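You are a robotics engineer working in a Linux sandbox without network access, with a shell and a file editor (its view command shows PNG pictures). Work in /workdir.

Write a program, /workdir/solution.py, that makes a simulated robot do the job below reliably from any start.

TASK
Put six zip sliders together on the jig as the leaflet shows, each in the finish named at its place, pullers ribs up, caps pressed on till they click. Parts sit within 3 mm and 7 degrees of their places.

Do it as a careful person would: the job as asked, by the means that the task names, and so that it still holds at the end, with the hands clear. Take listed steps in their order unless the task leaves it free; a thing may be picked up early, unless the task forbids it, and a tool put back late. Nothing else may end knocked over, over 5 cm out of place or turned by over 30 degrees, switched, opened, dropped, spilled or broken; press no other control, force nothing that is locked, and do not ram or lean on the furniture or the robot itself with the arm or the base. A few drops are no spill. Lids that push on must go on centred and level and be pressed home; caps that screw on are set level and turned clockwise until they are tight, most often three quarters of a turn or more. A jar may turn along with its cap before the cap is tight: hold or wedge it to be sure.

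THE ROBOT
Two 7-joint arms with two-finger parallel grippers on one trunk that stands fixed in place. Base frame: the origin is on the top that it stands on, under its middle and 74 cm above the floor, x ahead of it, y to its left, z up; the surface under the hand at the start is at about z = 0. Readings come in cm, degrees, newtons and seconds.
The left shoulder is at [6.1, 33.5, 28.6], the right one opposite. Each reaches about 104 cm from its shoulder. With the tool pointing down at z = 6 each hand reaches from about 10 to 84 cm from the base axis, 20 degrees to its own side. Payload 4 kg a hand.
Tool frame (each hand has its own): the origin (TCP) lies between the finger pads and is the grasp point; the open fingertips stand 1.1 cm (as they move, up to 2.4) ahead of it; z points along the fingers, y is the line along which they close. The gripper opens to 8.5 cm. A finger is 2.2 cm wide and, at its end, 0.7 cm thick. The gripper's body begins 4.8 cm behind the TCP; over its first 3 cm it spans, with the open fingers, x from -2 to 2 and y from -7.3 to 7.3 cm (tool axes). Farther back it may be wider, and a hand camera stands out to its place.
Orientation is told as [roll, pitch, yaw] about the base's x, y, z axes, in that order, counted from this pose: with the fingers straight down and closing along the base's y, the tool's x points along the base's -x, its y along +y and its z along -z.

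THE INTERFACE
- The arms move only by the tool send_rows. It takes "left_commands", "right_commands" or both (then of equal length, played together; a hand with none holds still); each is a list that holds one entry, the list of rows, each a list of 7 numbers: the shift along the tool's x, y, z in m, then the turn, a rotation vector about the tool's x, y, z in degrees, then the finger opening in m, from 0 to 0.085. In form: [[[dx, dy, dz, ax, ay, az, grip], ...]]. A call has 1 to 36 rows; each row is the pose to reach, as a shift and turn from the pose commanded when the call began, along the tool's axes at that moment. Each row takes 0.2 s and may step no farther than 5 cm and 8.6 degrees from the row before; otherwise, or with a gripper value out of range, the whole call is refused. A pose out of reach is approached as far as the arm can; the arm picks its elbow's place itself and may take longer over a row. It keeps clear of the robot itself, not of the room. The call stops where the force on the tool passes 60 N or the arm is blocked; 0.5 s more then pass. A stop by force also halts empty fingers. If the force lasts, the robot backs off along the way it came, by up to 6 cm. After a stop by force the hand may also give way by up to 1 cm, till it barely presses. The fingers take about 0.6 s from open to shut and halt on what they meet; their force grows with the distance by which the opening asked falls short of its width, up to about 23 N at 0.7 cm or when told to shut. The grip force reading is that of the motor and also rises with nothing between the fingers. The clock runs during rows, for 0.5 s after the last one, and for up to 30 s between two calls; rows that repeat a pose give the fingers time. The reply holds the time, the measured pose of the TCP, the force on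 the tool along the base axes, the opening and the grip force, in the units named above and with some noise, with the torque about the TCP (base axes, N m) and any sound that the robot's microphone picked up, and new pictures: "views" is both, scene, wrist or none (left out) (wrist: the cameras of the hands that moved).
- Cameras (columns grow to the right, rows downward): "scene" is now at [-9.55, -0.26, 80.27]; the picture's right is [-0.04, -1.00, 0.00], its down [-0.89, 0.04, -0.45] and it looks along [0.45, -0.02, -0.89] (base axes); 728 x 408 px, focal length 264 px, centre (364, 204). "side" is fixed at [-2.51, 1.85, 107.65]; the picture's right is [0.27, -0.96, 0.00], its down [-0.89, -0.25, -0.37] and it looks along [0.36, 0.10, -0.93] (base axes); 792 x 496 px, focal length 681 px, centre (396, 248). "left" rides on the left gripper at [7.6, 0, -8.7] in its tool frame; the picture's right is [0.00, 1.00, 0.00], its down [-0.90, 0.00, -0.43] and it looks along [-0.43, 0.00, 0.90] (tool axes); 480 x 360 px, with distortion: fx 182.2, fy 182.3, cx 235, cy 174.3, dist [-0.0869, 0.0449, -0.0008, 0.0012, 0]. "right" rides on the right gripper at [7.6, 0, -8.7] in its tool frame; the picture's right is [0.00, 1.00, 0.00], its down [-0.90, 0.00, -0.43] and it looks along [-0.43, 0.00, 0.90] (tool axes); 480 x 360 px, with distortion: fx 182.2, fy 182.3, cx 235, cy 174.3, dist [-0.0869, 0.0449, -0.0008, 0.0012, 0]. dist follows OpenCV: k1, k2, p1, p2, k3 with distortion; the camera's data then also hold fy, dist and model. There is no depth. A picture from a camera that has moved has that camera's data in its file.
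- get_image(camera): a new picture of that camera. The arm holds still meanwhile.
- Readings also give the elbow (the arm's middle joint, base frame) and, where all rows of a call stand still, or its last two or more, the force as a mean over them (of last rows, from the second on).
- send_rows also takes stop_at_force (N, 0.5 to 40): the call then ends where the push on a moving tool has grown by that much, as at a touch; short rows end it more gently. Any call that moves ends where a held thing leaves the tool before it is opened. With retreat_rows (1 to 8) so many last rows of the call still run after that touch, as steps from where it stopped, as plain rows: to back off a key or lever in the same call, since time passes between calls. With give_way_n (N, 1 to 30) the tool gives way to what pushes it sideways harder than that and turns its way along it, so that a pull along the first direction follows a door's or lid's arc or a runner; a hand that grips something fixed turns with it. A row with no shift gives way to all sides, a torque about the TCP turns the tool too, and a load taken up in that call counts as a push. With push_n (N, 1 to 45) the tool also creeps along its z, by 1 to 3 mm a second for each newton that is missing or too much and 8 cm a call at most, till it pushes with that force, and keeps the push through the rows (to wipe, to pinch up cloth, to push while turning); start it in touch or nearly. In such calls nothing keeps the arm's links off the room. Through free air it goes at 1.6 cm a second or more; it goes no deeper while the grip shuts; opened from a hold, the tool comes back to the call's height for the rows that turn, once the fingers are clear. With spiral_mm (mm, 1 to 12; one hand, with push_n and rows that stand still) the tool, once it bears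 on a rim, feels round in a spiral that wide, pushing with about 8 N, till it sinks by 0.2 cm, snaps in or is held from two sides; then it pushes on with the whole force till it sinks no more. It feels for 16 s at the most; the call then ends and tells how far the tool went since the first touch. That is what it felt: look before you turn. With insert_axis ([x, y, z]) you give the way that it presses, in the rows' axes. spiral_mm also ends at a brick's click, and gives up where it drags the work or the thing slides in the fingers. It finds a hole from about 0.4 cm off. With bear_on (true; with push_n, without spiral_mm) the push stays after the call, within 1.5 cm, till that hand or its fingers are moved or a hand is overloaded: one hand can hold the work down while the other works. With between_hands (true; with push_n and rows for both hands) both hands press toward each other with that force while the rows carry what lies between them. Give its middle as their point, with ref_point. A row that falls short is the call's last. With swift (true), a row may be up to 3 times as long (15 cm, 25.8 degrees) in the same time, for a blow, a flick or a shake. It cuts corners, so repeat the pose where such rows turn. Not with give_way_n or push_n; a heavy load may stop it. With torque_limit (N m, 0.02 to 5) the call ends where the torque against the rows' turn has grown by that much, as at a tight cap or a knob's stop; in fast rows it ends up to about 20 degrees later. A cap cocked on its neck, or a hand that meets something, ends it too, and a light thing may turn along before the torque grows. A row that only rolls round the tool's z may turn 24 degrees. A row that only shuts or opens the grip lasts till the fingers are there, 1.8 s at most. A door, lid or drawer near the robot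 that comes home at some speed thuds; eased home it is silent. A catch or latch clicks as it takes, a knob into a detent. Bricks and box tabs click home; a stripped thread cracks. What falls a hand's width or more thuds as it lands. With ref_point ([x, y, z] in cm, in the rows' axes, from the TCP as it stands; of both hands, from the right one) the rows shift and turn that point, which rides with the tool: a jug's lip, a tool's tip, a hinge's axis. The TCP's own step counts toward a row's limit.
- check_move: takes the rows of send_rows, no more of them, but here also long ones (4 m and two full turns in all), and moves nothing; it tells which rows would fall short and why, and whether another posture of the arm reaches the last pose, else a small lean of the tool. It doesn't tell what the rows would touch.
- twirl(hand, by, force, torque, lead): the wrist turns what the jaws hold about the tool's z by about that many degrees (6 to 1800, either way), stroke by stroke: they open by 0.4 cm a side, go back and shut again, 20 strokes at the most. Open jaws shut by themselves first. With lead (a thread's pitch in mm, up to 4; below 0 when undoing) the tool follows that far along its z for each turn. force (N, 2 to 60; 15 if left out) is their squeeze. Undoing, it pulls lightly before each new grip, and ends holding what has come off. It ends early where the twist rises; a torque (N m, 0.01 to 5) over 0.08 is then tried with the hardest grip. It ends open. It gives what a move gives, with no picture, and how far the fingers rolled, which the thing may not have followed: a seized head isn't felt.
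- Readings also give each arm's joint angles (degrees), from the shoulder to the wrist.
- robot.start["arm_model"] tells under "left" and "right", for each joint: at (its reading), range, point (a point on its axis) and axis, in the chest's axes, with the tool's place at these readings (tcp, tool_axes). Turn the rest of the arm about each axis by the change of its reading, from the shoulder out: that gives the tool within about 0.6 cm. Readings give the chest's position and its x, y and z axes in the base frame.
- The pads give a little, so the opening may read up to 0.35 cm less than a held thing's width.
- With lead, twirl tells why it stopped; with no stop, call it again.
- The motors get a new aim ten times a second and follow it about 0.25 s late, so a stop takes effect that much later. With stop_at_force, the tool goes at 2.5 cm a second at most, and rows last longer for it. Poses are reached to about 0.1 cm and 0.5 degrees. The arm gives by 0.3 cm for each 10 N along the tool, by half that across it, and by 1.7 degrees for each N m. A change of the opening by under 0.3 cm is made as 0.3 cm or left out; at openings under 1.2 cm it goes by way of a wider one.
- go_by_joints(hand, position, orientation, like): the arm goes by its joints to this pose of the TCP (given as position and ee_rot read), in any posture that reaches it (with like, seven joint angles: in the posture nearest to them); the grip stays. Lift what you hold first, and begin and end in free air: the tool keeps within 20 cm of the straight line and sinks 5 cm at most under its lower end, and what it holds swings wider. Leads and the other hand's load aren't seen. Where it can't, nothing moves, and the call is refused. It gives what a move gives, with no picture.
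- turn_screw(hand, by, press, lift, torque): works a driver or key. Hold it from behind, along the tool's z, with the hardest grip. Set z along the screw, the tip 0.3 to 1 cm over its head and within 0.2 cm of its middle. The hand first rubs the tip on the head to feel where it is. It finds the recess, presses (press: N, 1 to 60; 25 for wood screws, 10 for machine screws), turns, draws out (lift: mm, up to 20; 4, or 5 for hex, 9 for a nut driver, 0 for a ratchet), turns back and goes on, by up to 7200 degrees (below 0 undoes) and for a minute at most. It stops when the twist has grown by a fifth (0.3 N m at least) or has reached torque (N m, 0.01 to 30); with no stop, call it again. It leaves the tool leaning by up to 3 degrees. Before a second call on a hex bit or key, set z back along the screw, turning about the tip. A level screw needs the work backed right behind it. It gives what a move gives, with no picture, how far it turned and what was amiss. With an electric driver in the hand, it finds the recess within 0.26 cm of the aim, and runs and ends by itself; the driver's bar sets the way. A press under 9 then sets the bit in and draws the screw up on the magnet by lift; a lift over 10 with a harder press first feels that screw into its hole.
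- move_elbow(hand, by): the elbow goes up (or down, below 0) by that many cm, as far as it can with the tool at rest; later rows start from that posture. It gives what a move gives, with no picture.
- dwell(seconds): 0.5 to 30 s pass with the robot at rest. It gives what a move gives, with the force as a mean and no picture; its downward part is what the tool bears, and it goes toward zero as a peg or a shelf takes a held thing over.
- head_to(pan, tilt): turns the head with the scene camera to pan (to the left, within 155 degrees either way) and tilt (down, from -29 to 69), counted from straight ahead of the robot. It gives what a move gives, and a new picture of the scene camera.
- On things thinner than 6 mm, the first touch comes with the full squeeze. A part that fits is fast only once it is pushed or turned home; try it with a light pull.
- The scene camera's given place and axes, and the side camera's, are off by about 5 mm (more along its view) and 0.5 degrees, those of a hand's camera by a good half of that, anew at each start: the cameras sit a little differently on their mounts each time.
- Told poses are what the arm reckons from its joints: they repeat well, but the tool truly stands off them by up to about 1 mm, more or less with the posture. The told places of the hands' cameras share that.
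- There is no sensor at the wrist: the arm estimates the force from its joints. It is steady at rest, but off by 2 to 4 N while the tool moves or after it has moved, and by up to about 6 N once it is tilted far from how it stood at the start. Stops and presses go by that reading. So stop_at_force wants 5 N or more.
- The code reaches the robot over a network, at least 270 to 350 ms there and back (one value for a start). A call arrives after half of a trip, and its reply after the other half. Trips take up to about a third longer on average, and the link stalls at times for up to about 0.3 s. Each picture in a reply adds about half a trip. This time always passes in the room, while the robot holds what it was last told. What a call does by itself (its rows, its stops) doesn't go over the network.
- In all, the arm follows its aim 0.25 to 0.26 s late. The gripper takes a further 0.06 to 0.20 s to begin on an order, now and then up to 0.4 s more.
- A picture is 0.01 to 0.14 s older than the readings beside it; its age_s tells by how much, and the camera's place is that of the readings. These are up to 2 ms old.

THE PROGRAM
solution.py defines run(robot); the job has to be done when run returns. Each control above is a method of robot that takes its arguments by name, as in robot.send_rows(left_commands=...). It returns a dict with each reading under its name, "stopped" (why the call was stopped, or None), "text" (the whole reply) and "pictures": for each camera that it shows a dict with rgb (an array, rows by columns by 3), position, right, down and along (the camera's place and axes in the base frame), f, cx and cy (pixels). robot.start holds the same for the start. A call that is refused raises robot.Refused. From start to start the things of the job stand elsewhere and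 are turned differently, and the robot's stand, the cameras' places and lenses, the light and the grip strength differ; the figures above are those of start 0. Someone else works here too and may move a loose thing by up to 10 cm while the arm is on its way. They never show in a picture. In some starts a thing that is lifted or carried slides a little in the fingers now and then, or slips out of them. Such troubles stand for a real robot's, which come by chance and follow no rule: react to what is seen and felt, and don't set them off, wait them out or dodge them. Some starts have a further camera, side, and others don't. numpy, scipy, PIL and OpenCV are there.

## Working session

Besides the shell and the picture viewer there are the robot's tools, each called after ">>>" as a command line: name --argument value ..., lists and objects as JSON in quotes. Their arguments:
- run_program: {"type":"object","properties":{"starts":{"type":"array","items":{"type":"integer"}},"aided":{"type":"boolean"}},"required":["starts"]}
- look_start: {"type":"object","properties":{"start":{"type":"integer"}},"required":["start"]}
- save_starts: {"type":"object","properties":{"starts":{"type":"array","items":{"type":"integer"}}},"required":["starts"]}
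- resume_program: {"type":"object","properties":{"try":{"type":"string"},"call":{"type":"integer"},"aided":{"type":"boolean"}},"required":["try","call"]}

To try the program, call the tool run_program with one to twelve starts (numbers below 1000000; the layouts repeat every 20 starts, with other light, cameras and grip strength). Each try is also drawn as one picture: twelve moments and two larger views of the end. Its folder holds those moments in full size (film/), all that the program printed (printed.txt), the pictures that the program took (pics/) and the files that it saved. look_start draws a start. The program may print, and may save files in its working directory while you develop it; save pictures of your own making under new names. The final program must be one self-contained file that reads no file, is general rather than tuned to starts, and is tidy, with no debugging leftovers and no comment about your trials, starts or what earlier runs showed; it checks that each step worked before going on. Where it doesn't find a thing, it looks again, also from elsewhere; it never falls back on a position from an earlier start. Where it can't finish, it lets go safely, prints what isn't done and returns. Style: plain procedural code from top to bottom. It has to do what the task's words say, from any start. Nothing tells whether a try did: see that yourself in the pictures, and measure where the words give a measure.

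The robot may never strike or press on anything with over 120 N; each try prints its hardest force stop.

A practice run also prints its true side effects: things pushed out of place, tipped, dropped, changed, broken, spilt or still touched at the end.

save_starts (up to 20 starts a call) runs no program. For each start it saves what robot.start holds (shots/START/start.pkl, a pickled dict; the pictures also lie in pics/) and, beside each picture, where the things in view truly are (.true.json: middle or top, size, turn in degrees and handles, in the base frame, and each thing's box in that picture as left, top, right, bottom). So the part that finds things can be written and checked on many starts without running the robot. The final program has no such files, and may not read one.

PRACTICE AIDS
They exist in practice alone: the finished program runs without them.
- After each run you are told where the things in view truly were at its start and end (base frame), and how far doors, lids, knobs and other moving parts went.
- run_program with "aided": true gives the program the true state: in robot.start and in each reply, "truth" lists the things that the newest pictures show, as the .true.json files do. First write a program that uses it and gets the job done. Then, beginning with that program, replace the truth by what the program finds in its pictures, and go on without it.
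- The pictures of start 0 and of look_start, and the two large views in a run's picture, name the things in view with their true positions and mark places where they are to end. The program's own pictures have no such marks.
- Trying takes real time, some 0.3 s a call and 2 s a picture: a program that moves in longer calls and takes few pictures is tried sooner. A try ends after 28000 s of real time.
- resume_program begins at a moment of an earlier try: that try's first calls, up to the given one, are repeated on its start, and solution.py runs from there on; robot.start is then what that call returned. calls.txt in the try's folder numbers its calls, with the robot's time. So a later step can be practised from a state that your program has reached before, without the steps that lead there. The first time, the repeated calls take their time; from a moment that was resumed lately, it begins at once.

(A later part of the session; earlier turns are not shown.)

```bash
cd /workdir; awk '/PLAN.*cap/{p=1} p' runs/034_start163/dev.txt | awk '/PLAN t1[0-9][0-9][0-9]/{p=1} p' | cut -c1-170 | head -210
```

```text
PLAN t1018 c381 4 silver puller [44.5, -4.05, 1.9] y3 t0 left w1.7 o3.3 cost 8.9 lean 15 FIT
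  check 0.1 [0.71]
  shut c385 [44.41, -4.1, 4.36] F [-0.2, -0.7, 2.3] w 1.68 
  laid c389 [33.54, -4.81, 5.76] F [-0.4, -1.6, 2.7] w 1.68 
  seat p186 puller [-0.07, 0.03, -0.0] [0.2, 0.7, -1.5] s9.8 [0.61, 0.64, 0.66] 
  holder [ 0.    0.05 -0.  ] [0.53 0.55 0.49]
  seat p186 body [0.02, -0.01, 0.0] [0.0, -0.0, 0.5] s3.9 [0.54, 0.4, 0.63] 
PLAN t1048 c394 5 gold puller [44.44, 11.22, 1.93] y-3 t0 left w1.7 o3.3 cost 8.8 lean 15 FIT
  check 0.06 [0.69]
  shut c398 [44.33, 11.28, 4.42] F [-0.5, -3.0, 1.2] w 1.68 
  laid c403 [33.52, -10.47, 5.7] F [-1.9, -5.0, 0.2] w 1.68 
  seat p190 puller [0.11, 0.05, -0.0] [0.4, 1.2, -0.7] s9.4 [0.73, 0.72, 0.62] 
  holder [-0.    0.07  0.  ] [0.36 0.46 0.46]
  seat p190 body [-0.01, -0.03, 0.0] [0.0, -0.0, -0.0] s5.4 [0.66, 0.5, 0.83] 
PLAN t1081 c408 1 black cap [34.5, -19.03, 1.29] y10 t0 right w0.9 o2.0 cost 0.9 lean 0 FIT
  holder [ 0.19 -0.07 -0.  ] [0.24 0.38 0.49]
  seat p193 body [-0.0, 0.0, -0.0] [-0.0, 0.0, 0.7] s3.6 [0.68, 0.41, 0.66] 
  seat p193 puller [0.03, 0.01, 0.0] [-0.3, 1.3, -2.7] s8.0 [0.6, 0.49, 0.55] 
  check 0.07 [0.69]
  shut c417 [34.45, -19.08, 3.48] F [0.3, -0.1, 0.5] w 0.92 
  set (0, 0) 0.23 c424 [30.73, 11.93, 5.82] F [-0.7, -1.6, 4.5] w 0.92 
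  press 0.10: 0.24 c429 [30.81, 11.97, 6.44] F [-1.5, -1.0, 6.5] w 0.0 
  press 0.45: 0.22 c430 [30.81, 12.01, 6.41] F [-2.6, -2.8, 12.2] w 0.0 
  press 0.70: 0.23 c431 [30.8, 12.01, 6.4] F [-2.7, -2.6, 15.6] w 0.0 
  press 0.95: 0.21 c432 [30.81, 12.03, 6.37] F [-3.5, -4.1, 21.1] w 0.0 
  press 1.20: 0.21 c433 [30.81, 12.04, 6.36] F [-4.2, -5.5, 25.0] w 0.0 
  press 1.50: 0.22 c434 [30.82, 12.04, 6.35] F [-5.1, -7.2, 30.4] w 0.0 
  seat p197 cap [-0.05, -0.04, 0.27] [-1.5, -1.3, -0.8] s2.1 [0.6, 0.59, 0.37] 
  unpressed p197 [30.8, 11.9] black cap [30.78, 11.89, 3.67] y0 t2 flat s2.1 tr1.4 [0.6, 0.59, 0.37] [0.0, -0.8] 
PLAN t1147 c438 1 black cap [30.78, 11.89, 3.67] y0 t2 right w0.9 o2.5 cost 10.0 lean 2 stop [27.03, 11.98, 2.34] y0 t0
  check 0.07 [0.45]
  shut c442 [30.75, 11.97, 5.91] F [-0.8, 0.2, -0.2] w 0.92 
  put down c445 [27.09, 12.04, 4.61] F [-0.6, -0.7, 2.4] w 0.92 
  again p201 [27.1, 12.0] black cap [27.07, 11.98, 2.29] y180 t0 flat s3.1 tr2.0 [0.58, 0.59, 0.62] [0.0, -0.9] 
PLAN t1174 c450 1 black cap [27.07, 11.98, 2.29] y180 t0 right w0.9 o2.5 cost 1.7 lean 0 FIT
  holder [ 0.15 -0.03 -0.  ] [0.31 0.35 0.45]
  seat p204 body [-0.02, -0.1, 0.0] [-0.0, -0.0, 0.4] s4.6 [0.77, 0.52, 0.62] 
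  seat p204 puller [0.02, -0.06, 0.0] [-2.2, 2.0, -2.7] s7.9 [0.64, 0.48, 0.6] 
  check 0.09 [0.81]
  shut c458 [27.09, 11.99, 4.46] F [0.4, 1.0, 0.3] w 0.92 
  set (0, 0) 0.10 c465 [30.73, 11.86, 5.67] F [-1.7, 2.1, 0.2] w 0.92 
  press 0.10: 0.17 c470 [30.82, 11.99, 6.37] F [-1.4, -0.6, 6.1] w 0.0 
  press 0.45: 0.16 c471 [30.85, 12.02, 6.35] F [-2.1, -1.3, 11.5] w 0.0 
  !! call 472 ['heard: snap']
  press 0.70: 0.04 c472 [30.83, 12.01, 6.21] F [-2.5, -2.4, 13.1] w 0.0 SNAP
  nudged -4.08 c475 [28.7, 11.85, 5.69] F [-2.8, 1.5, 0.1] w 0.0 
PLAN t1230 c476 2 silver cap [32.73, -22.09, 1.28] y33 t0 right w0.9 o2.5 cost 0.2 lean 0 FIT
  holder [ 0.1  -0.03 -0.  ] [0.42 0.4  0.52]
  seat p208 body [0.03, -0.07, 0.0] [0.0, -0.0, -0.7] s5.5 [0.73, 0.53, 0.82] 
  seat p208 puller [0.05, 0.01, -0.0] [-2.4, 2.1, -3.5] s9.2 [0.69, 0.56, 0.68] 
  check 0.1 [0.56]
  shut c483 [32.72, -22.1, 3.49] F [-0.1, -0.5, 0.2] w 0.92 
  set (0, 0) 0.22 c490 [30.79, 6.33, 5.83] F [-1.5, 0.2, 5.0] w 0.92 
  press 0.10: 0.26 c495 [30.83, 6.32, 6.46] F [-1.0, 0.0, 6.3] w 0.0 
  press 0.45: 0.23 c496 [30.83, 6.37, 6.42] F [-2.0, -1.3, 13.9] w 0.0 
  press 0.70: 0.22 c497 [30.82, 6.39, 6.39] F [-2.7, -2.7, 18.3] w 0.0 
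  press 0.95: 0.22 c498 [30.82, 6.41, 6.38] F [-3.2, -3.7, 22.3] w 0.0 
  press 1.20: 0.22 c499 [30.83, 6.42, 6.37] F [-3.9, -4.0, 28.0] w 0.0 
  press 1.50: 0.23 c500 [30.83, 6.43, 6.36] F [-4.7, -5.2, 32.1] w 0.0 
  seat p212 cap [-0.06, 0.05, 0.17] [0.3, -1.7, -1.3] s1.7 [0.5, 0.43, 0.38] 
  unpressed p212 [30.8, 6.4] silver cap [30.74, 6.31, 3.65] y175 t8 LEAN s1.5 tr0.8 [0.59, 0.47, 0.39] [0.0, 0.5] 
PLAN t1288 c504 2 silver cap [30.74, 6.31, 3.65] y175 t8 right w0.9 o2.5 cost 11.0 lean 2 stop [27.06, 6.38, 2.34] y-180 t0
  check 0.14 [0.39]
  shut c508 [30.72, 6.48, 6.07] F [-0.3, 3.2, 2.2] w 0.92 
  put down c511 [27.41, 6.42, 4.8] F [-0.7, 0.2, 2.8] w 0.92 
  again p216 [27.1, 6.4] silver cap [27.07, 6.4, 2.28] y1 t0 flat s3.6 tr2.0 [0.71, 0.59, 0.66] [0.0, 0.3] 
PLAN t1316 c516 2 silver cap [27.07, 6.4, 2.28] y1 t0 right w0.9 o2.5 cost 0.4 lean 0 FIT
  holder [ 0.12 -0.03 -0.  ] [0.36 0.37 0.4 ]
  seat p219 body [-0.1, -0.06, 0.0] [0.0, -0.0, -1.5] s5.5 [0.85, 0.53, 0.77] 
  seat p219 puller [0.06, -0.01, 0.0] [-2.2, 1.1, -3.5] s9.7 [0.67, 0.51, 0.68] 
  check 0.05 [0.71]
  shut c523 [27.16, 6.42, 4.55] F [0.7, 1.4, 1.4] w 0.92 
  set (0, 0) 0.24 c529 [30.74, 6.36, 5.91] F [-0.9, -1.4, 4.4] w 0.92 
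  press 0.10: 0.24 c534 [30.67, 6.36, 6.44] F [-1.4, -0.5, 8.1] w 0.0 
  press 0.45: 0.23 c535 [30.67, 6.38, 6.42] F [-2.2, -1.0, 14.3] w 0.0 
  press 0.70: 0.23 c536 [30.67, 6.4, 6.4] F [-2.9, -2.4, 18.6] w 0.0 
  press 0.95: 0.25 c537 [30.68, 6.4, 6.41] F [-3.5, -3.4, 22.7] w 0.0 
  press 1.20: 0.24 c538 [30.7, 6.44, 6.39] F [-4.2, -5.5, 29.1] w 0.0 
  press 1.50: 0.26 c539 [30.71, 6.44, 6.39] F [-4.9, -5.9, 34.7] w 0.0 
  seat p223 cap [-0.06, 0.06, 0.16] [-1.1, -0.5, 0.8] s1.6 [0.44, 0.45, 0.32] 
  unpressed p223 [30.6, 6.4] silver cap [30.63, 6.32, 3.69] y-4 t13 LEAN s1.2 tr0.7 [0.52, 0.45, 0.31] [0.0, 0.5] 
PLAN t1370 c543 2 silver cap [30.63, 6.32, 3.69] y-4 t13 right w0.9 o2.5 cost 11.5 lean 5 stop [27.14, -10.42, 2.34] y0 t0
  check 0.16 [0.55]
  shut c547 [30.69, 6.59, 6.1] F [0.3, 1.3, 0.3] w 0.96 
  !! call 550 right [27.69, -10.38, 4.88] aim [27.6, -10.4, 4.7] stopped in row 3 (right hand): the force on the tool changed by as muc []
  put down c550 [27.69, -10.38, 4.88] F [-0.2, 0.2, -0.1] w 0.92 
  again p227 [27.2, -10.4] silver cap [27.11, -10.34, 2.28] y180 t0 flat s3.4 tr1.9 [0.59, 0.75, 0.6] [0.0, 0.4] 
PLAN t1399 c555 2 silver puller [33.62, 6.35, 3.14] y-3 t2 left w1.7 o3.3 cost 13.0 lean 16 stop [44.56, 6.26, 2.31] y0 t12
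  check 0.21 [0.58]
  shut c560 [33.54, 6.49, 5.39] F [2.4, -1.7, 1.4] w 1.72 
  put down c563 [43.87, 6.18, 4.49] F [0.2, -1.2, 1.0] w 1.72 
  again p231 [44.5, 6.2] silver puller [44.46, 6.25, 1.9] y1 t0 flat s11.1 tr2.6 [0.67, 0.62, 0.71] [0.1, 0.5, 'ribs', 3.3] 
PLAN t1430 c568 2 silver puller [44.46, 6.25, 1.9] y1 t0 left w1.7 o3.3 cost 6.9 lean 15 FIT
  holder [0.11 0.09 0.  ] [0.55 0.5  0.65]
  seat p234 body [-0.18, -0.0, -0.0] [0.0, -0.0, -1.6] s5.9 [0.64, 0.52, 0.47] 
  check 0.05 [0.72]
  shut c575 [44.34, 6.25, 4.23] F [-0.7, -1.8, 2.4] w 1.68 
  laid c579 [33.38, 6.39, 5.56] F [0.3, -2.8, 1.9] w 1.68 
  seat p238 puller [0.03, 0.05, -0.0] [-2.0, 0.9, -1.6] s9.2 [0.65, 0.53, 0.58] 
  holder [ 0.08 -0.03 -0.  ] [0.46 0.54 0.53]
  seat p238 body [-0.15, 0.14, -0.0] [0.0, -0.0, -1.6] s4.5 [0.65, 0.44, 0.64] 
PLAN t1468 c584 2 silver cap [27.11, -10.34, 2.28] y180 t0 right w0.9 o2.5 cost 1.8 lean 0 FIT
  holder [ 0.2  -0.03 -0.  ] [0.33 0.42 0.47]
  seat p241 body [-0.19, -0.02, -0.0] [0.0, -0.0, -2.6] s4.5 [0.81, 0.48, 0.67] 
  seat p241 puller [-0.01, 0.01, -0.0] [-1.7, 1.6, -2.4] s10.4 [0.68, 0.56, 0.68] 
  check 0.02 [0.79]
  shut c593 [27.13, -10.33, 4.54] F [-0.7, 0.3, 0.3] w 0.92 
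  set (0, 0) 0.20 c600 [30.76, 6.39, 5.86] F [-1.5, -0.2, 2.5] w 0.92 
  press 0.10: 0.24 c605 [30.72, 6.4, 6.44] F [-1.2, -0.4, 6.6] w 0.0 
  press 0.45: 0.22 c606 [30.72, 6.44, 6.41] F [-2.1, -1.5, 12.3] w 0.0 
  press 0.70: 0.22 c607 [30.75, 6.45, 6.39] F [-3.1, -2.9, 18.4] w 0.0 
  press 0.95: 0.21 c608 [30.75, 6.48, 6.37] F [-3.8, -4.0, 22.6] w 0.0 
  press 1.20: 0.21 c609 [30.75, 6.49, 6.36] F [-4.4, -5.4, 27.1] w 0.0 
  press 1.50: 0.22 c610 [30.75, 6.5, 6.35] F [-5.3, -7.1, 33.3] w 0.0 
  seat p245 cap [-0.03, -0.03, 0.19] [0.0, 1.0, -1.6] s1.3 [0.32, 0.41, 0.33] 
  unpressed p245 [30.9, 6.4] None
  seat p245 cap [-0.03, -0.03, 0.19] [0.0, 1.0, -1.6] s1.3 [0.32, 0.41, 0.33] 
PLAN t1537 c614 2 silver cap [30.67, 6.32, 3.59] y-4 t1 right w0.9 o2.5 cost 13.4 lean 0 stop [27.06, 6.38, 2.34] y0 t0
  check 0.06 [0.51]
  shut c618 [30.62, 6.43, 5.99] F [-1.7, 0.4, 0.5] w 0.92 
  put down c621 [27.06, 6.4, 4.69] F [-2.3, 1.5, 0.1] w 0.92 
  again p249 [27.2, 6.4] silver cap [27.14, 6.38, 2.28] y1 t0 flat s3.6 tr2.0 [0.74, 0.6, 0.7] [0.0, 0.3] 
PLAN t1566 c626 2 silver cap [27.14, 6.38, 2.28] y1 t0 right w0.9 o2.5 cost 0.5 lean 0 FIT
  holder [ 0.17 -0.01  0.  ] [0.43 0.42 0.42]
  seat p252 body [-0.19, -0.02, -0.0] [0.0, -0.0, -2.6] s5.5 [0.84, 0.6, 0.78] 
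  seat p252 puller [-0.1, 0.0, -0.0] [-3.0, 1.7, -1.8] s10.6 [0.7, 0.55, 0.7] 
  check 0.06 [0.69]
  shut c633 [27.07, 6.43, 4.47] F [-0.4, -0.3, 0.0] w 0.92 
  set (0, 0) 0.22 c639 [30.59, 6.4, 5.81] F [0.0, -0.6, 4.8] w 0.92 
  press 0.10: 0.22 c644 [30.65, 6.47, 6.42] F [-1.3, 0.3, 6.9] w 0.0 
  press 0.45: 0.20 c645 [30.65, 6.5, 6.39] F [-2.2, -1.0, 12.3] w 0.0 
  press 0.70: 0.22 c646 [30.66, 6.52, 6.39] F [-3.2, -2.4, 18.3] w 0.0 
  press 0.95: 0.22 c647 [30.66, 6.55, 6.38] F [-4.0, -3.6, 22.5] w 0.0 
  press 1.20: 0.22 c648 [30.67, 6.55, 6.37] F [-4.7, -4.9, 26.9] w 0.0 
  press 1.50: 0.23 c649 [30.67, 6.56, 6.36] F [-5.8, -6.5, 33.0] w 0.0 
  seat p256 cap [0.05, 0.0, 0.19] [-0.9, -1.3, 0.9] s1.6 [0.39, 0.27, 0.48] 
  unpressed p256 [30.7, 6.4] silver cap [30.85, 6.46, 3.9] y-4 t0 flat s1.3 tr0.7 [0.34, 0.47, 0.53] [0.0, 0.4] 
PLAN t1619 c653 2 silver cap [30.85, 6.46, 3.9] y-4 t0 right w0.9 o2.5 cost 6.6 lean 0 stop [27.14, -10.42, 2.34] y0 t0
  check 0.12 [0.6]
  shut c657 [30.93, 6.47, 6.11] F [0.1, 0.1, 1.0] w 0.92 
  !! call 660 right [27.06, -10.39, 4.86] aim [27.1, -10.4, 4.5] stopped in row 3 (right hand): the force on the tool changed by as muc []
  put down c660 [27.06, -10.39, 4.86] F [-0.7, 0.3, 0.5] w 0.92 
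  again p260 [27.0, -10.4] silver cap [26.88, -10.39, 2.28] y-180 t0 flat s3.5 tr2.0 [0.62, 0.77, 0.61] [0.0, 0.4] 
PLAN t1648 c665 2 silver puller [33.42, 6.4, 3.14] y-1 t3 left w1.7 o3.3 cost 12.6 lean 17 stop [44.56, 6.26, 2.31] y0 t12
  check 0.15 [0.53]
  shut c670 [33.94, 6.42, 5.38] F [-0.1, -0.8, 1.3] w 1.72 
  put down c673 [44.49, 6.27, 4.63] F [1.0, -1.6, -0.1] w 1.72 
  again p264 [44.5, 6.3] silver puller [44.62, 6.34, 1.89] y1 t0 flat s11.6 tr2.7 [0.67, 0.62, 0.73] [0.1, 0.5, 'ribs', 3.3] 
PLAN t1679 c678 2 silver puller [44.62, 6.34, 1.89] y1 t0 left w1.7 o3.3 cost 7.0 lean 15 FIT
  holder [0.13 0.1  0.  ] [0.54 0.5  0.65]
  seat p267 body [-0.09, 0.01, -0.0] [0.0, -0.0, -2.0] s5.9 [0.6, 0.56, 0.55] 
  check 0.07 [0.73]
  shut c685 [44.46, 6.35, 4.2] F [-0.1, -1.3, 0.7] w 1.68 
  laid c689 [33.38, 6.42, 5.5] F [0.6, -3.1, 2.5] w 1.68 
  seat p271 puller [-0.1, 0.05, -0.0] [-1.1, 1.3, -0.8] s9.1 [0.64, 0.59, 0.55] 
  holder [0.11 0.   0.  ] [0.47 0.56 0.5 ]
  seat p271 body [-0.06, 0.12, -0.0] [0.0, -0.0, -1.9] s4.3 [0.67, 0.44, 0.68] 
PLAN t1716 c694 2 silver cap [26.88, -10.39, 2.28] y-180 t0 right w0.9 o2.5 cost 1.8 lean 0 FIT
  holder [ 0.2  0.  -0. ] [0.37 0.44 0.46]
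  seat p274 body [-0.08, -0.02, -0.0] [0.0, -0.0, -2.2] s4.5 [0.87, 0.46, 0.66] 
  seat p274 puller [-0.09, -0.01, -0.0] [-2.0, 1.4, -1.8] s11.6 [0.74, 0.6, 0.71] 
  check 0.05 [0.63]
  shut c703 [26.87, -10.39, 4.49] F [0.0, 1.3, -0.7] w 0.92 
  set (0, 0) 0.21 c710 [30.81, 6.41, 5.82] F [-1.3, 0.1, 3.2] w 0.92 
  press 0.10: 0.15 c715 [30.78, 6.38, 6.35] F [-0.7, -0.4, 5.7] w 0.0 
  press 0.45: 0.13 c716 [30.79, 6.4, 6.32] F [-1.6, -1.2, 13.1] w 0.0 
  !! call 717 ['heard: snap']
  press 0.70: 0.04 c717 [30.78, 6.42, 6.21] F [-2.2, -1.8, 15.1] w 0.0 SNAP
  nudged -4.13 c720 [28.73, 6.41, 5.72] F [-2.7, 0.9, 1.7] w 0.0 
PLAN t1777 c721 3 black cap [29.24, -29.03, 1.3] y-172 t0 left w0.9 o2.5 cost 3.8 lean 0 FIT
  check 0.09 [0.81]
  shut c728 [29.28, -29.06, 3.53] F [0.0, -1.6, 0.2] w 0.92 
  set (0, 0) 0.10 c735 [30.73, 0.82, 5.73] F [0.0, -0.2, 4.2] w 0.92 
  press 0.10: 0.13 c740 [30.8, 0.76, 6.33] F [-1.3, -2.1, 7.3] w 0.0 
  press 0.45: 0.11 c741 [30.81, 0.73, 6.3] F [-3.1, -1.9, 13.6] w 0.0 
  !! call 742 ['heard: snap']
  press 0.70: 0.01 c742 [30.79, 0.72, 6.18] F [-3.6, -0.3, 17.2] w 0.0 SNAP
  nudged -4.11 c745 [28.66, 0.78, 5.69] F [-4.5, -1.7, -1.5] w 0.0 
PLAN t1833 c746 4 silver cap [25.99, -17.53, 1.27] y169 t0 left w0.9 o2.5 cost 3.0 lean 0 FIT
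  check 0.06 [0.62]
  shut c750 [26.0, -17.53, 3.49] F [-1.2, -2.6, 1.0] w 0.92 
  set (0, 0) 0.08 c757 [30.76, -4.76, 5.7] F [0.1, -2.4, 2.9] w 0.92 
  press 0.10: 0.15 c762 [30.78, -4.78, 6.35] F [-0.7, -2.4, 6.5] w 0.0 
  press 0.45: 0.13 c763 [30.79, -4.82, 6.32] F [-1.7, -0.8, 12.6] w 0.0 
  press 0.70: 0.11 c764 [30.78, -4.86, 6.28] F [-1.3, 0.0, 17.4] w 0.0 
  !! call 765 ['heard: snap']
  press 0.95: 0.02 c765 [30.79, -4.82, 6.18] F [-2.9, 1.7, 21.0] w 0.0 SNAP
  nudged -4.09 c768 [28.62, -4.83, 5.67] F [-1.2, -1.4, 1.0] w 0.0 
PLAN t1877 c769 5 gold cap [38.06, -30.69, 0.4] y150 t0 right w2.1 o2.7 cost 20.6 lean 0 stop [27.12, -7.62, 2.34] y-150 t0
PLAN t1877 c769 5 gold cap [38.06, -30.69, 0.4] y150 t0 right w2.1 o2.7 cost 20.6 lean 0 stop [27.12, -7.62, 2.34] y-150 t0
  check 0.17 [0.74]
  shut c775 [37.65, -31.47, 2.6] F [0.3, 0.4, -0.6] w 2.12 
  put down c778 [27.68, -8.44, 4.56] F [0.3, -1.2, 0.7] w 2.12 
  again p281 [27.2, -7.7] gold cap [27.33, -7.81, 2.31] y30 t0 flat s3.2 tr1.8 [0.7, 0.72, 0.78] [1.5, -0.3] 
PLAN t1913 c783 5 gold cap [27.33, -7.81, 2.31] y30 t0 right w0.9 o1.5 cost 2.6 lean 0 FIT
  holder [ 0.18  0.01 -0.  ] [0.44 0.21 0.27]
  seat p284 body [-0.08, -0.05, 0.0] [-0.0, -0.0, -1.4] s6.6 [0.87, 0.6, 0.81] 
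  seat p284 puller [0.11, -0.01, 0.0] [-1.9, 2.1, -1.4] s10.3 [0.76, 0.7, 0.72] 
  check 0.09 [0.67]
  shut c790 [27.29, -7.78, 4.56] F [0.5, 1.5, 0.1] w 0.92 
  set (0, 0) 0.28 c796 [30.79, -10.46, 5.93] F [-1.5, 0.0, 4.8] w 0.92 
  press 0.10: 0.14 c801 [30.84, -10.48, 6.34] F [-0.5, 0.4, 8.2] w 0.0 
  !! call 802 ['heard: snap']
  press 0.45: 0.04 c802 [30.84, -10.45, 6.23] F [-2.8, -1.2, 14.7] w 0.0 SNAP
  nudged -4.15 c805 [28.77, -10.46, 5.67] F [-4.6, 2.3, 1.9] w 0.0 
END t 1960.7 calls 806 pictures 286 cpu 112 MB 449
```

```bash
cd /workdir; grep -n -B14 -A8 "snap" runs/034_start164/dev.txt | grep -v "holder\|seat p\|check" | cut -c1-150 | awk 'NR<130'; head -c 600 shots/0/pics/*scene*.true.json
```

```text
49-  laid c140 [33.51, 7.49, 5.67] F [1.5, -0.8, -0.2] w 1.68 
53-PLAN t421 c145 0 gold cap [45.24, -31.93, 1.31] y158 t0 right w0.9 o2.5 cost 1.8 lean 0 FIT
58-  shut c154 [45.29, -31.94, 3.62] F [0.0, 0.2, 0.9] w 0.92 
59-  set (0, 0) 0.37 c162 [30.89, 7.49, 6.08] F [-0.5, -0.8, 7.0] w 0.92 
60-  press 0.10: 0.07 c167 [30.99, 7.46, 6.28] F [1.7, -0.6, 3.6] w 0.0 
61-  press 0.45: 0.06 c168 [30.99, 7.51, 6.25] F [0.9, -2.5, 10.5] w 0.0 
62-  press 0.70: 0.02 c169 [30.97, 7.52, 6.2] F [1.1, -2.2, 14.1] w 0.0 
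63:  !! call 170 ['heard: snap']
64-  press 0.95: -0.04 c170 [30.99, 7.51, 6.12] F [0.0, -5.3, 19.6] w 0.0 SNAP
65-  nudged -4.19 c173 [28.73, 7.42, 5.71] F [-4.3, -0.2, 1.0] w 0.0 
66-PLAN t489 c174 1 black body [41.13, 19.3, 1.65] y102 t0 right w1.7 o3.3 cost 7.5 lean 0 stop [27.13, 1.91, 2.74] y0 t0
67-  elbow right [24.3, 57.3, -66.8, 99.7, 58.3, 65.4, 67.3] [38.42, -19.41, 51.81]
68-  !! call 175 right [28.12, 7.45, 8.18] aim [28.2, 7.4, 8.2] None ['right hand out of reach, approached as far as the arm can: row 1']
69-  elbow now [52.1, 37.4, -13.6, 101.2, 12.1, 42.7, 105.3] [22.1, -13.33, 62.11]
71-  shut c179 [40.8, 20.73, 3.5] F [1.0, 0.6, 1.4] w 1.76 
--
184-  shut c384 [44.32, -9.15, 4.24] F [0.0, 0.1, -0.6] w 1.68 
185-  laid c388 [33.42, -20.39, 5.67] F [0.1, -0.1, -1.6] w 1.68 
189-PLAN t1046 c393 1 black cap [34.67, -29.11, 1.3] y11 t0 right w0.9 o2.5 cost 0.2 lean 0 FIT
194-  shut c401 [34.67, -29.1, 3.53] F [-0.2, 0.1, 0.2] w 0.92 
195-  set (0, 0) 0.14 c407 [31.02, 1.91, 5.77] F [-1.3, 0.7, 3.2] w 0.92 
196-  press 0.10: 0.21 c412 [31.05, 1.95, 6.42] F [-0.5, -1.3, 7.0] w 0.0 
197-  press 0.45: 0.20 c413 [31.07, 1.98, 6.39] F [-1.5, -1.6, 12.9] w 0.0 
198:  !! call 414 ['heard: snap']
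199-  press 0.70: 0.12 c414 [31.06, 1.96, 6.3] F [-2.3, -3.5, 17.8] w 0.0 SNAP
200-  nudged -4.22 c417 [28.88, 1.92, 5.68] F [-3.8, -0.1, 0.3] w 0.0 
201-PLAN t1102 c418 2 silver cap [38.49, -35.74, 1.3] y124 t0 right w0.9 o2.5 cost 2.2 lean 0 FIT
206-  shut c425 [38.52, -35.74, 3.59] F [-0.1, -0.7, 0.2] w 0.92 
207-  set (0, 0) 0.15 c433 [31.03, -3.6, 5.84] F [-0.1, 0.2, 4.3] w 0.92 
208-  press 0.10: 0.22 c438 [31.0, -3.62, 6.43] F [-1.0, -1.6, 7.9] w 0.0 
209-  press 0.45: 0.21 c439 [31.02, -3.59, 6.4] F [-2.1, -2.9, 14.7] w 0.0 
210:  !! call 440 ['heard: snap']
211-  press 0.70: 0.13 c440 [30.98, -3.61, 6.31] F [-2.9, -4.0, 19.7] w 0.0 SNAP
212-  nudged -4.16 c443 [28.85, -3.53, 5.66] F [-3.3, -0.5, 1.0] w 0.0 
213-PLAN t1163 c444 3 black cap [23.78, -33.63, 1.28] y75 t0 right w2.1 o3.7 cost 15.0 lean 20 stop [27.19, -6.49, 2.53] y-180 t0
215-  shut c448 [23.98, -33.65, 3.65] F [1.3, -0.4, -0.1] w 2.08 
216-  put down c452 [27.16, -6.23, 4.96] F [-0.2, 0.0, -0.2] w 2.08 
217-  again p183 [27.2, -6.4] black cap [27.24, -6.32, 2.3] y-180 t0 flat s2.3 tr1.5 [0.59, 0.64, 0.51] [0.1, -0.8] 
218-PLAN t1194 c457 3 black cap [27.24, -6.32, 2.3] y-180 t0 right w0.9 o2.5 cost 2.2 lean 0 FIT
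220-  shut c461 [27.31, -6.31, 4.56] F [0.0, 0.7, 0.4] w 0.92 
221:  !! call 468 ['heard: snap']
222-  set (0, 0) 0.10 c468 [30.94, -9.16, 5.76] F [0.0, -1.5, 1.9] w 0.92 SNAP
223-  !! call 469 ['heard: pop']
224-  press 0.10: 0.19 c473 [31.07, -9.11, 6.4] F [-0.5, 0.2, 8.1] w 0.0 
225:  !! call 474 ['heard: snap']
226-  press 0.45: 0.10 c474 [31.06, -9.13, 6.29] F [-2.3, -1.9, 14.8] w 0.0 SNAP
227-  nudged -4.10 c477 [28.9, -9.22, 5.67] F [-3.9, 1.1, -0.5] w 0.0 
228-PLAN t1240 c478 4 silver cap [20.88, -22.76, 0.96] y154 t39 left w2.1 o3.2 cost 17.4 lean 15 stop [27.22, -12.09, 2.34] y-180 t0
230-  shut c484 [20.47, -22.3, 3.04] F [1.3, -0.1, 0.1] w 2.23 
231-  put down c487 [27.27, -11.76, 4.63] F [-0.5, -0.3, 1.4] w 2.23 
232-  again p188 [27.3, -12.0] silver cap [27.36, -12.08, 2.29] y-179 t0 flat s3.3 tr1.6 [0.39, 0.56, 0.53] [-0.0, 0.3] 
233-PLAN t1275 c492 4 silver cap [27.36, -12.08, 2.29] y-179 t0 left w0.9 o2.5 cost 1.7 lean 0 FIT
235-  shut c496 [27.39, -12.1, 4.44] F [0.9, -0.2, 0.7] w 0.92 
236-  set (0, 0) 0.12 c503 [30.79, -14.86, 5.67] F [0.6, 1.2, 1.7] w 0.92 
237-  press 0.10: 0.15 c508 [30.84, -14.83, 6.36] F [-0.3, 1.0, 3.6] w 0.0 
238-  press 0.45: 0.14 c509 [30.84, -14.86, 6.33] F [-1.3, 2.6, 8.5] w 0.0 
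239-  press 0.70: 0.13 c510 [30.84, -14.9, 6.31] F [-2.1, 4.1, 13.8] w 0.0 
240:  !! call 511 ['heard: snap']
241-  press 0.95: 0.05 c511 [30.83, -14.9, 6.21] F [-2.9, 4.5, 16.3] w 0.0 SNAP
242-  nudged -4.11 c514 [28.65, -14.85, 5.72] F [-2.5, -1.0, 1.5] w 0.0 
243-PLAN t1323 c515 5 gold cap [43.4, -38.11, 1.2] y43 t7 right w2.1 o3.7 cost 9.8 lean 0 stop [27.26, -17.69, 2.39] y-180 t7
245-  shut c520 [43.44, -38.14, 3.45] F [0.5, -0.2, 0.6] w 2.08 
246-  put down c524 [27.26, -17.69, 4.63] F [0.6, 0.8, 0.3] w 2.08 
247-  again p193 [27.2, -17.7] gold cap [27.17, -17.69, 2.31] y178 t0 flat s2.8 tr1.6 [0.71, 0.75, 0.77] [1.3, -0.2] 
248-PLAN t1358 c529 5 gold cap [27.17, -17.69, 2.31] y178 t0 left w0.9 o2.5 cost 2.7 lean 0 FIT
250-  shut c535 [27.19, -17.7, 4.54] F [0.7, -0.2, 0.0] w 0.92 
251-  set (0, 0) 0.57 c542 [30.73, -20.55, 6.2] F [-0.9, 0.4, 8.3] w 0.92 
252-  set (0.2, 0) 0.58 c546 [30.95, -20.5, 6.21] F [-0.5, 0.1, 7.7] w 0.92 
253-  set (-0.2, 0) 0.13 c550 [30.51, -20.52, 5.76] F [0.5, -0.7, 1.5] w 0.92 
254-  press 0.10: 0.15 c555 [30.78, -20.51, 6.36] F [-1.5, 1.2, 5.2] w 0.0 
255-  press 0.45: 0.15 c556 [30.79, -20.56, 6.34] F [-2.1, 2.8, 9.9] w 0.0 
256-  press 0.70: 0.14 c557 [30.8, -20.56, 6.32] F [-2.6, 2.8, 12.8] w 0.0 
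257:  !! call 558 ['heard: snap']
258-  press 0.95: 0.04 c558 [30.79, -20.55, 6.2] F [-3.2, 4.7, 17.0] w 0.0 SNAP
259-  nudged -4.18 c561 [28.62, -20.54, 5.74] F [-2.4, 0.8, 1.3] w 0.0 
260-END t 1424.7 calls 562 pictures 195 cpu 91 MB 342
{"time_s": 0.0, "things": [{"name": "gold slider body", "centre": [51.5, 31.7, 1.3], "size": [2.3, 3.4, 1.7], "yaw": 59.0, "tilt": 17, "foot_top_z": [-0.1, 2.7], "box": [265, 153, 275, 161]}, {"name": "gold slider puller", "centre": [44.5, 11.2, 1.9], "size": [1.7, 6.0, 0.3], "yaw": -93.0, "tilt": 0, "foot_top_z": [1.8, 2.1], "box": [322, 162, 328, 176]}, {"name": "black slider body", "centre": [31.9, 42.3, 0.8], "size": [2.3, 3.4, 1.7], "yaw": 123.0, "tilt": 0, "foot_top_z": [0.0, 1.7], "box": [228, 200, 237, 211]}, {"name": "black slider puller", "centre": [44.5, -9.6, 1.9], "size": [1.7, 6.
```

```bash
cd /workdir; grep -n "PLAN\|lost\|examine\|again\|!!\|pull \|END" runs/034_start166/dev.txt | cut -c1-165 | sed -n '22,140p'
```

```text
28:  examine p73 [49.4, -39.1] None
29:  examine p76 [37.0, 10.3] None
30:  examine p79 [49.4, 26.1] None
31:  examine p82 [36.4, -22.9] None
33:PLAN t325 c106 0 gold body [31.24, 26.11, 1.69] y-160 t0 right w1.7 o3.3 cost 9.1 lean 0 stop [27.17, 7.5, 2.74] y-0 t0
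38:  !! call 117 right [28.7, 7.46, 7.01] aim [28.7, 7.4, 7.0] None ['right hand out of reach, approached as far as the arm can: row 1']
40:  again p86 [27.1, 7.4] gold body [27.12, 7.35, 2.67] y-0 t0 flat s6.5 tr1.8 [0.8, 0.69, 0.56] [1.7, -0.4] 
41:PLAN t363 c120 0 gold body [27.12, 7.35, 2.67] y-0 t0 right w1.7 o3.3 cost 0.4 lean 0 FIT
49:PLAN t393 c132 0 gold puller [44.54, 1.1, 1.95] y-3 t0 left w1.7 o3.3 cost 6.6 lean 15 FIT
59:PLAN t440 c150 0 gold cap [41.92, -29.05, 1.3] y7 t0 right w0.9 o2.5 cost 0.2 lean 0 FIT
68:  !! call 173 ['heard: snap']
71:PLAN t504 c177 1 black body [46.34, 17.08, 1.69] y153 t0 left w1.7 o3.3 cost 8.3 lean 0 stop [27.17, 1.9, 2.74] y-0 t0
76:  !! call 189 left [28.62, 1.86, 6.99] aim [28.7, 1.9, 7.0] None ['left hand out of reach, approached as far as the arm can: row 1']
78:  again p105 [27.2, 1.9] black body [27.19, 1.86, 2.69] y0 t0 flat s7.9 tr2.6 [0.67, 0.76, 0.7] [0.1, -1.0] 
79:PLAN t544 c192 1 black body [27.19, 1.86, 2.69] y0 t0 left w1.7 o3.3 cost 0.3 lean 0 FIT
87:PLAN t573 c204 2 silver body [40.63, 16.88, 1.69] y-31 t0 left w1.7 o3.3 cost 6.5 lean 0 stop [27.17, -3.7, 2.74] y-0 t0
91:  again p113 [27.1, -3.7] silver body [27.15, -3.71, 2.68] y0 t0 flat s8.6 tr2.4 [0.78, 0.57, 0.56] [0.1, 0.4] 
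92:PLAN t601 c216 2 silver body [27.15, -3.71, 2.68] y0 t0 left w1.7 o3.3 cost 0.4 lean 0 FIT
100:PLAN t628 c228 3 black body [31.42, 32.58, 0.8] y-108 t0 left w1.7 o3.3 cost 9.2 lean 0 stop [27.17, -9.3, 2.74] y-0 t0
104:  again p121 [27.2, -9.3] black body [27.08, -9.33, 2.7] y1 t0 flat s7.7 tr2.5 [0.67, 0.6, 0.69] [0.0, -0.9] 
105:PLAN t662 c241 3 black body [27.08, -9.33, 2.7] y1 t0 left w1.7 o3.3 cost 0.4 lean 0 FIT
113:PLAN t688 c253 4 silver body [23.73, 24.29, 1.68] y-26 t0 right w1.7 o3.3 cost 8.2 lean 0 stop [27.17, -14.9, 2.74] y-0 t0
117:  !! call 261 right [26.24, 10.53, 5.96] aim [28.3, -11.4, 7.0] stopped in row 10 (right hand): the held thing left the tool; the comm []
118:lost silver body [24.5, 15.4, 4.0]
119:  examine p132 [26.2, 13.7] silver body [24.97, 14.38, 1.69] y-28 t0 flat s8.1 tr2.3 [0.85, 0.66, 0.65] [0.0, 0.4] 
120:  examine p135 [24.5, 15.4] None
121:  examine p135 [27.1, 15.4] None
122:  examine p135 [26.3, 17.2] None
123:  examine p135 [24.5, 18.0] None
124:  examine p135 [22.7, 17.2] None
125:  examine p135 [21.9, 15.4] None
126:  examine p135 [22.7, 13.6] None
127:  examine p135 [24.5, 12.8] None
128:  examine p135 [26.3, 13.6] None
129:  examine p148 [37.2, -30.7] gold cap [37.18, -30.67, 1.29] y53 t0 flat s2.5 tr1.4 [0.67, 0.54, 0.67] [1.6, -0.4] 
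130:PLAN t798 c287 4 silver body [24.97, 14.38, 1.69] y-28 t0 left w1.7 o2.8 cost 7.2 lean 0 stop [27.17, -14.9, 2.74] y-0 t0
134:  again p152 [27.2, -14.9] silver body [27.19, -14.92, 2.71] y0 t0 flat s7.3 tr2.0 [0.64, 0.58, 0.52] [0.0, 0.4] 
135:PLAN t832 c300 4 silver body [27.19, -14.92, 2.71] y0 t0 left w1.7 o3.3 cost 0.5 lean 0 FIT
143:PLAN t861 c312 5 gold body [20.2, 15.18, 1.38] y49 t27 right w1.7 o3.3 cost 9.8 lean 27 stop [27.17, -20.5, 2.74] y-0 t0
147:  again p160 [27.2, -20.5] gold body [27.28, -20.44, 2.69] y1 t0 flat s8.0 tr2.2 [0.54, 0.8, 0.73] [1.3, -0.2] 
148:PLAN t901 c327 5 gold body [27.28, -20.44, 2.69] y1 t0 right w1.7 o3.3 cost 0.2 lean 0 FIT
156:PLAN t930 c339 1 black puller [44.55, -3.9, 1.94] y1 t0 left w1.7 o3.3 cost 6.7 lean 15 FIT
163:PLAN t964 c353 2 silver puller [44.54, 6.54, 1.96] y2 t0 left w1.7 o3.3 cost 6.6 lean 15 FIT
170:PLAN t995 c366 3 black puller [44.54, -19.62, 1.95] y-2 t0 right w1.7 o3.3 cost 7.7 lean 15 FIT
180:  again p179 [33.5, -9.2] black puller [34.42, -9.23, 3.12] y-179 t0 flat s3.1 tr0.9 [0.58, 0.49, 0.29] [0.1, -0.9, 'ribs', 1.9] 
181:PLAN t1040 c383 3 black puller [34.42, -9.23, 3.12] y-179 t0 right w1.7 o3.3 cost 18.5 lean 15 stop [44.67, -3.91, 1.98] y-0 t0
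184:  again p183 [34.4, -9.2] None
185:lost black puller [34.4, -9.2, 3.1]
186:  examine p189 [36.2, -10.9] None
188:  examine p192 [34.4, -9.2] None
189:  examine p192 [37.0, -9.2] None
190:  examine p192 [36.3, -7.4] None
192:  examine p192 [34.4, -6.6] black puller [33.44, -9.21, 3.38] y1 t30 LEAN s2.4 tr0.7 [0.45, 0.3, 0.39] [0.1, -0.7, 'ribs', 2.3] 
194:  examine p192 [32.6, -7.4] None
197:  examine p192 [31.8, -9.2] black puller [33.44, -9.21, 3.38] y1 t30 LEAN s2.4 tr0.7 [0.45, 0.3, 0.38] [0.1, -0.7, 'ribs', 2.2] 
199:  examine p192 [32.6, -11.1] None
200:  examine p192 [34.4, -11.8] None
201:  examine p192 [36.3, -11.1] None
202:  examine p205 [46.8, 8.5] None
203:  examine p205 [43.6, 8.5] None
204:  examine p208 [36.2, -16.7] None
205:  examine p208 [33.1, -17.7] None
207:  examine p208 [35.9, -20.5] None
208:  examine p208 [35.9, -17.7] None
210:  examine p208 [35.9, -14.9] None
211:  examine p211 [46.8, -21.5] None
212:  examine p211 [43.4, -21.7] None
213:  examine p214 [24.4, 11.3] None
214:  examine p214 [24.7, 7.5] None
215:  examine p214 [24.7, 10.3] None
216:  examine p217 [18.2, -37.3] None
217:  examine p217 [21.8, -39.5] None
218:  examine p220 [24.7, -23.3] None
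219:  examine p220 [24.7, -20.5] None
220:  examine p223 [24.7, -17.7] None
221:  examine p223 [24.7, -14.9] None
222:  examine p226 [24.7, -12.1] None
223:  examine p226 [24.7, -9.3] None
224:  examine p226 [22.8, -10.1] None
225:  examine p229 [24.7, -6.5] None
226:  examine p229 [24.7, -3.7] None
227:  examine p232 [24.7, -0.9] None
228:  examine p232 [24.7, 1.9] None
229:  examine p235 [24.7, 4.7] None
230:  examine p238 [30.3, -23.3] None
231:  examine p238 [33.1, -23.3] None
232:PLAN t1422 c452 3 black puller [33.44, -9.21, 3.38] y1 t30 right w1.7 o3.3 cost 8.4 lean 15 FIT
237:  again p245 [33.4, -9.2] None
238:lost black puller [33.4, -9.2, 3.4]
239:  examine p251 [36.2, -10.9] None
240:  examine p254 [36.4, -5.3] None
242:  examine p257 [33.4, -9.2] None
244:  examine p257 [36.0, -9.2] None
245:  examine p257 [35.3, -7.4] None
247:  examine p257 [33.4, -6.6] black puller [33.43, -9.2, 3.43] y0 t31 LEAN s2.3 tr0.6 [0.45, 0.29, 0.37] [0.1, -0.7, 'ribs', 1.8] 
248:  examine p257 [31.6, -7.4] None
250:  examine p257 [30.8, -9.2] black puller [33.42, -9.19, 3.5] y-0 t30 LEAN s2.2 tr0.6 [0.45, 0.29, 0.35] [0.1, -0.7, 'ribs', 1.6] 
252:  examine p257 [31.6, -11.1] black puller [33.42, -9.19, 3.49] y-0 t31 LEAN s2.2 tr0.6 [0.46, 0.29, 0.35] [0.1, -0.7, 'ribs', 1.7] 
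254:  examine p257 [33.4, -11.8] None
256:  examine p257 [35.3, -11.1] None
257:  examine p270 [30.3, -17.7] None
258:  examine p270 [33.1, -17.7] None
259:  examine p273 [30.3, -12.1] None
260:  examine p273 [33.1, -12.1] None
262:  examine p273 [33.1, -9.3] None
263:  examine p276 [30.3, -6.5] None
264:  examine p276 [33.1, -6.5] None
265:  examine p279 [30.3, -0.9] None
266:  examine p279 [33.1, -0.9] None
267:  examine p282 [30.3, 4.7] gold puller [32.11, 7.42, 3.36] y-179 t22 LEAN s2.6 tr0.6 [0.33, 0.53, 0.28] [1.6, -0.5, 'ribs', 3.0] 
268:  examine p282 [33.1, 4.7] gold puller [32.14, 7.43, 3.33] y-179 t20 LEAN s2.5 tr0.6 [0.35, 0.58, 0.31] [1.6, -0.5, 'ribs', 2.9] 
269:  examine p282 [33.1, 7.5] None
270:  examine p285 [30.3, 10.3] None
271:  examine p285 [33.1, 10.3] gold puller [33.62, 7.41, 3.94] y-1 t0 flat s2.7 tr0.6 [0.33, 0.58, 0.48] [1.7, -0.7, 'ribs', 1.4] 
272:  examine p288 [33.6, 7.4] None
273:  examine p288 [35.9, 4.7] gold puller [33.8, 7.31, 3.92] y-1 t0 flat s4.1 tr1.0 [0.29, 0.53, 0.55] [1.6, -0.4, 'ribs', 2.4] 
274:  examine p288 [35.9, 10.3] None
275:  examine p288 [37.0, 10.3] gold puller [33.8, 7.31, 3.92] y-1 t0 flat s4.0 tr1.0 [0.29, 0.53, 0.55] [1.6, -0.4, 'ribs', 2.3] 
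276:  examine p291 [35.9, -12.1] None
```

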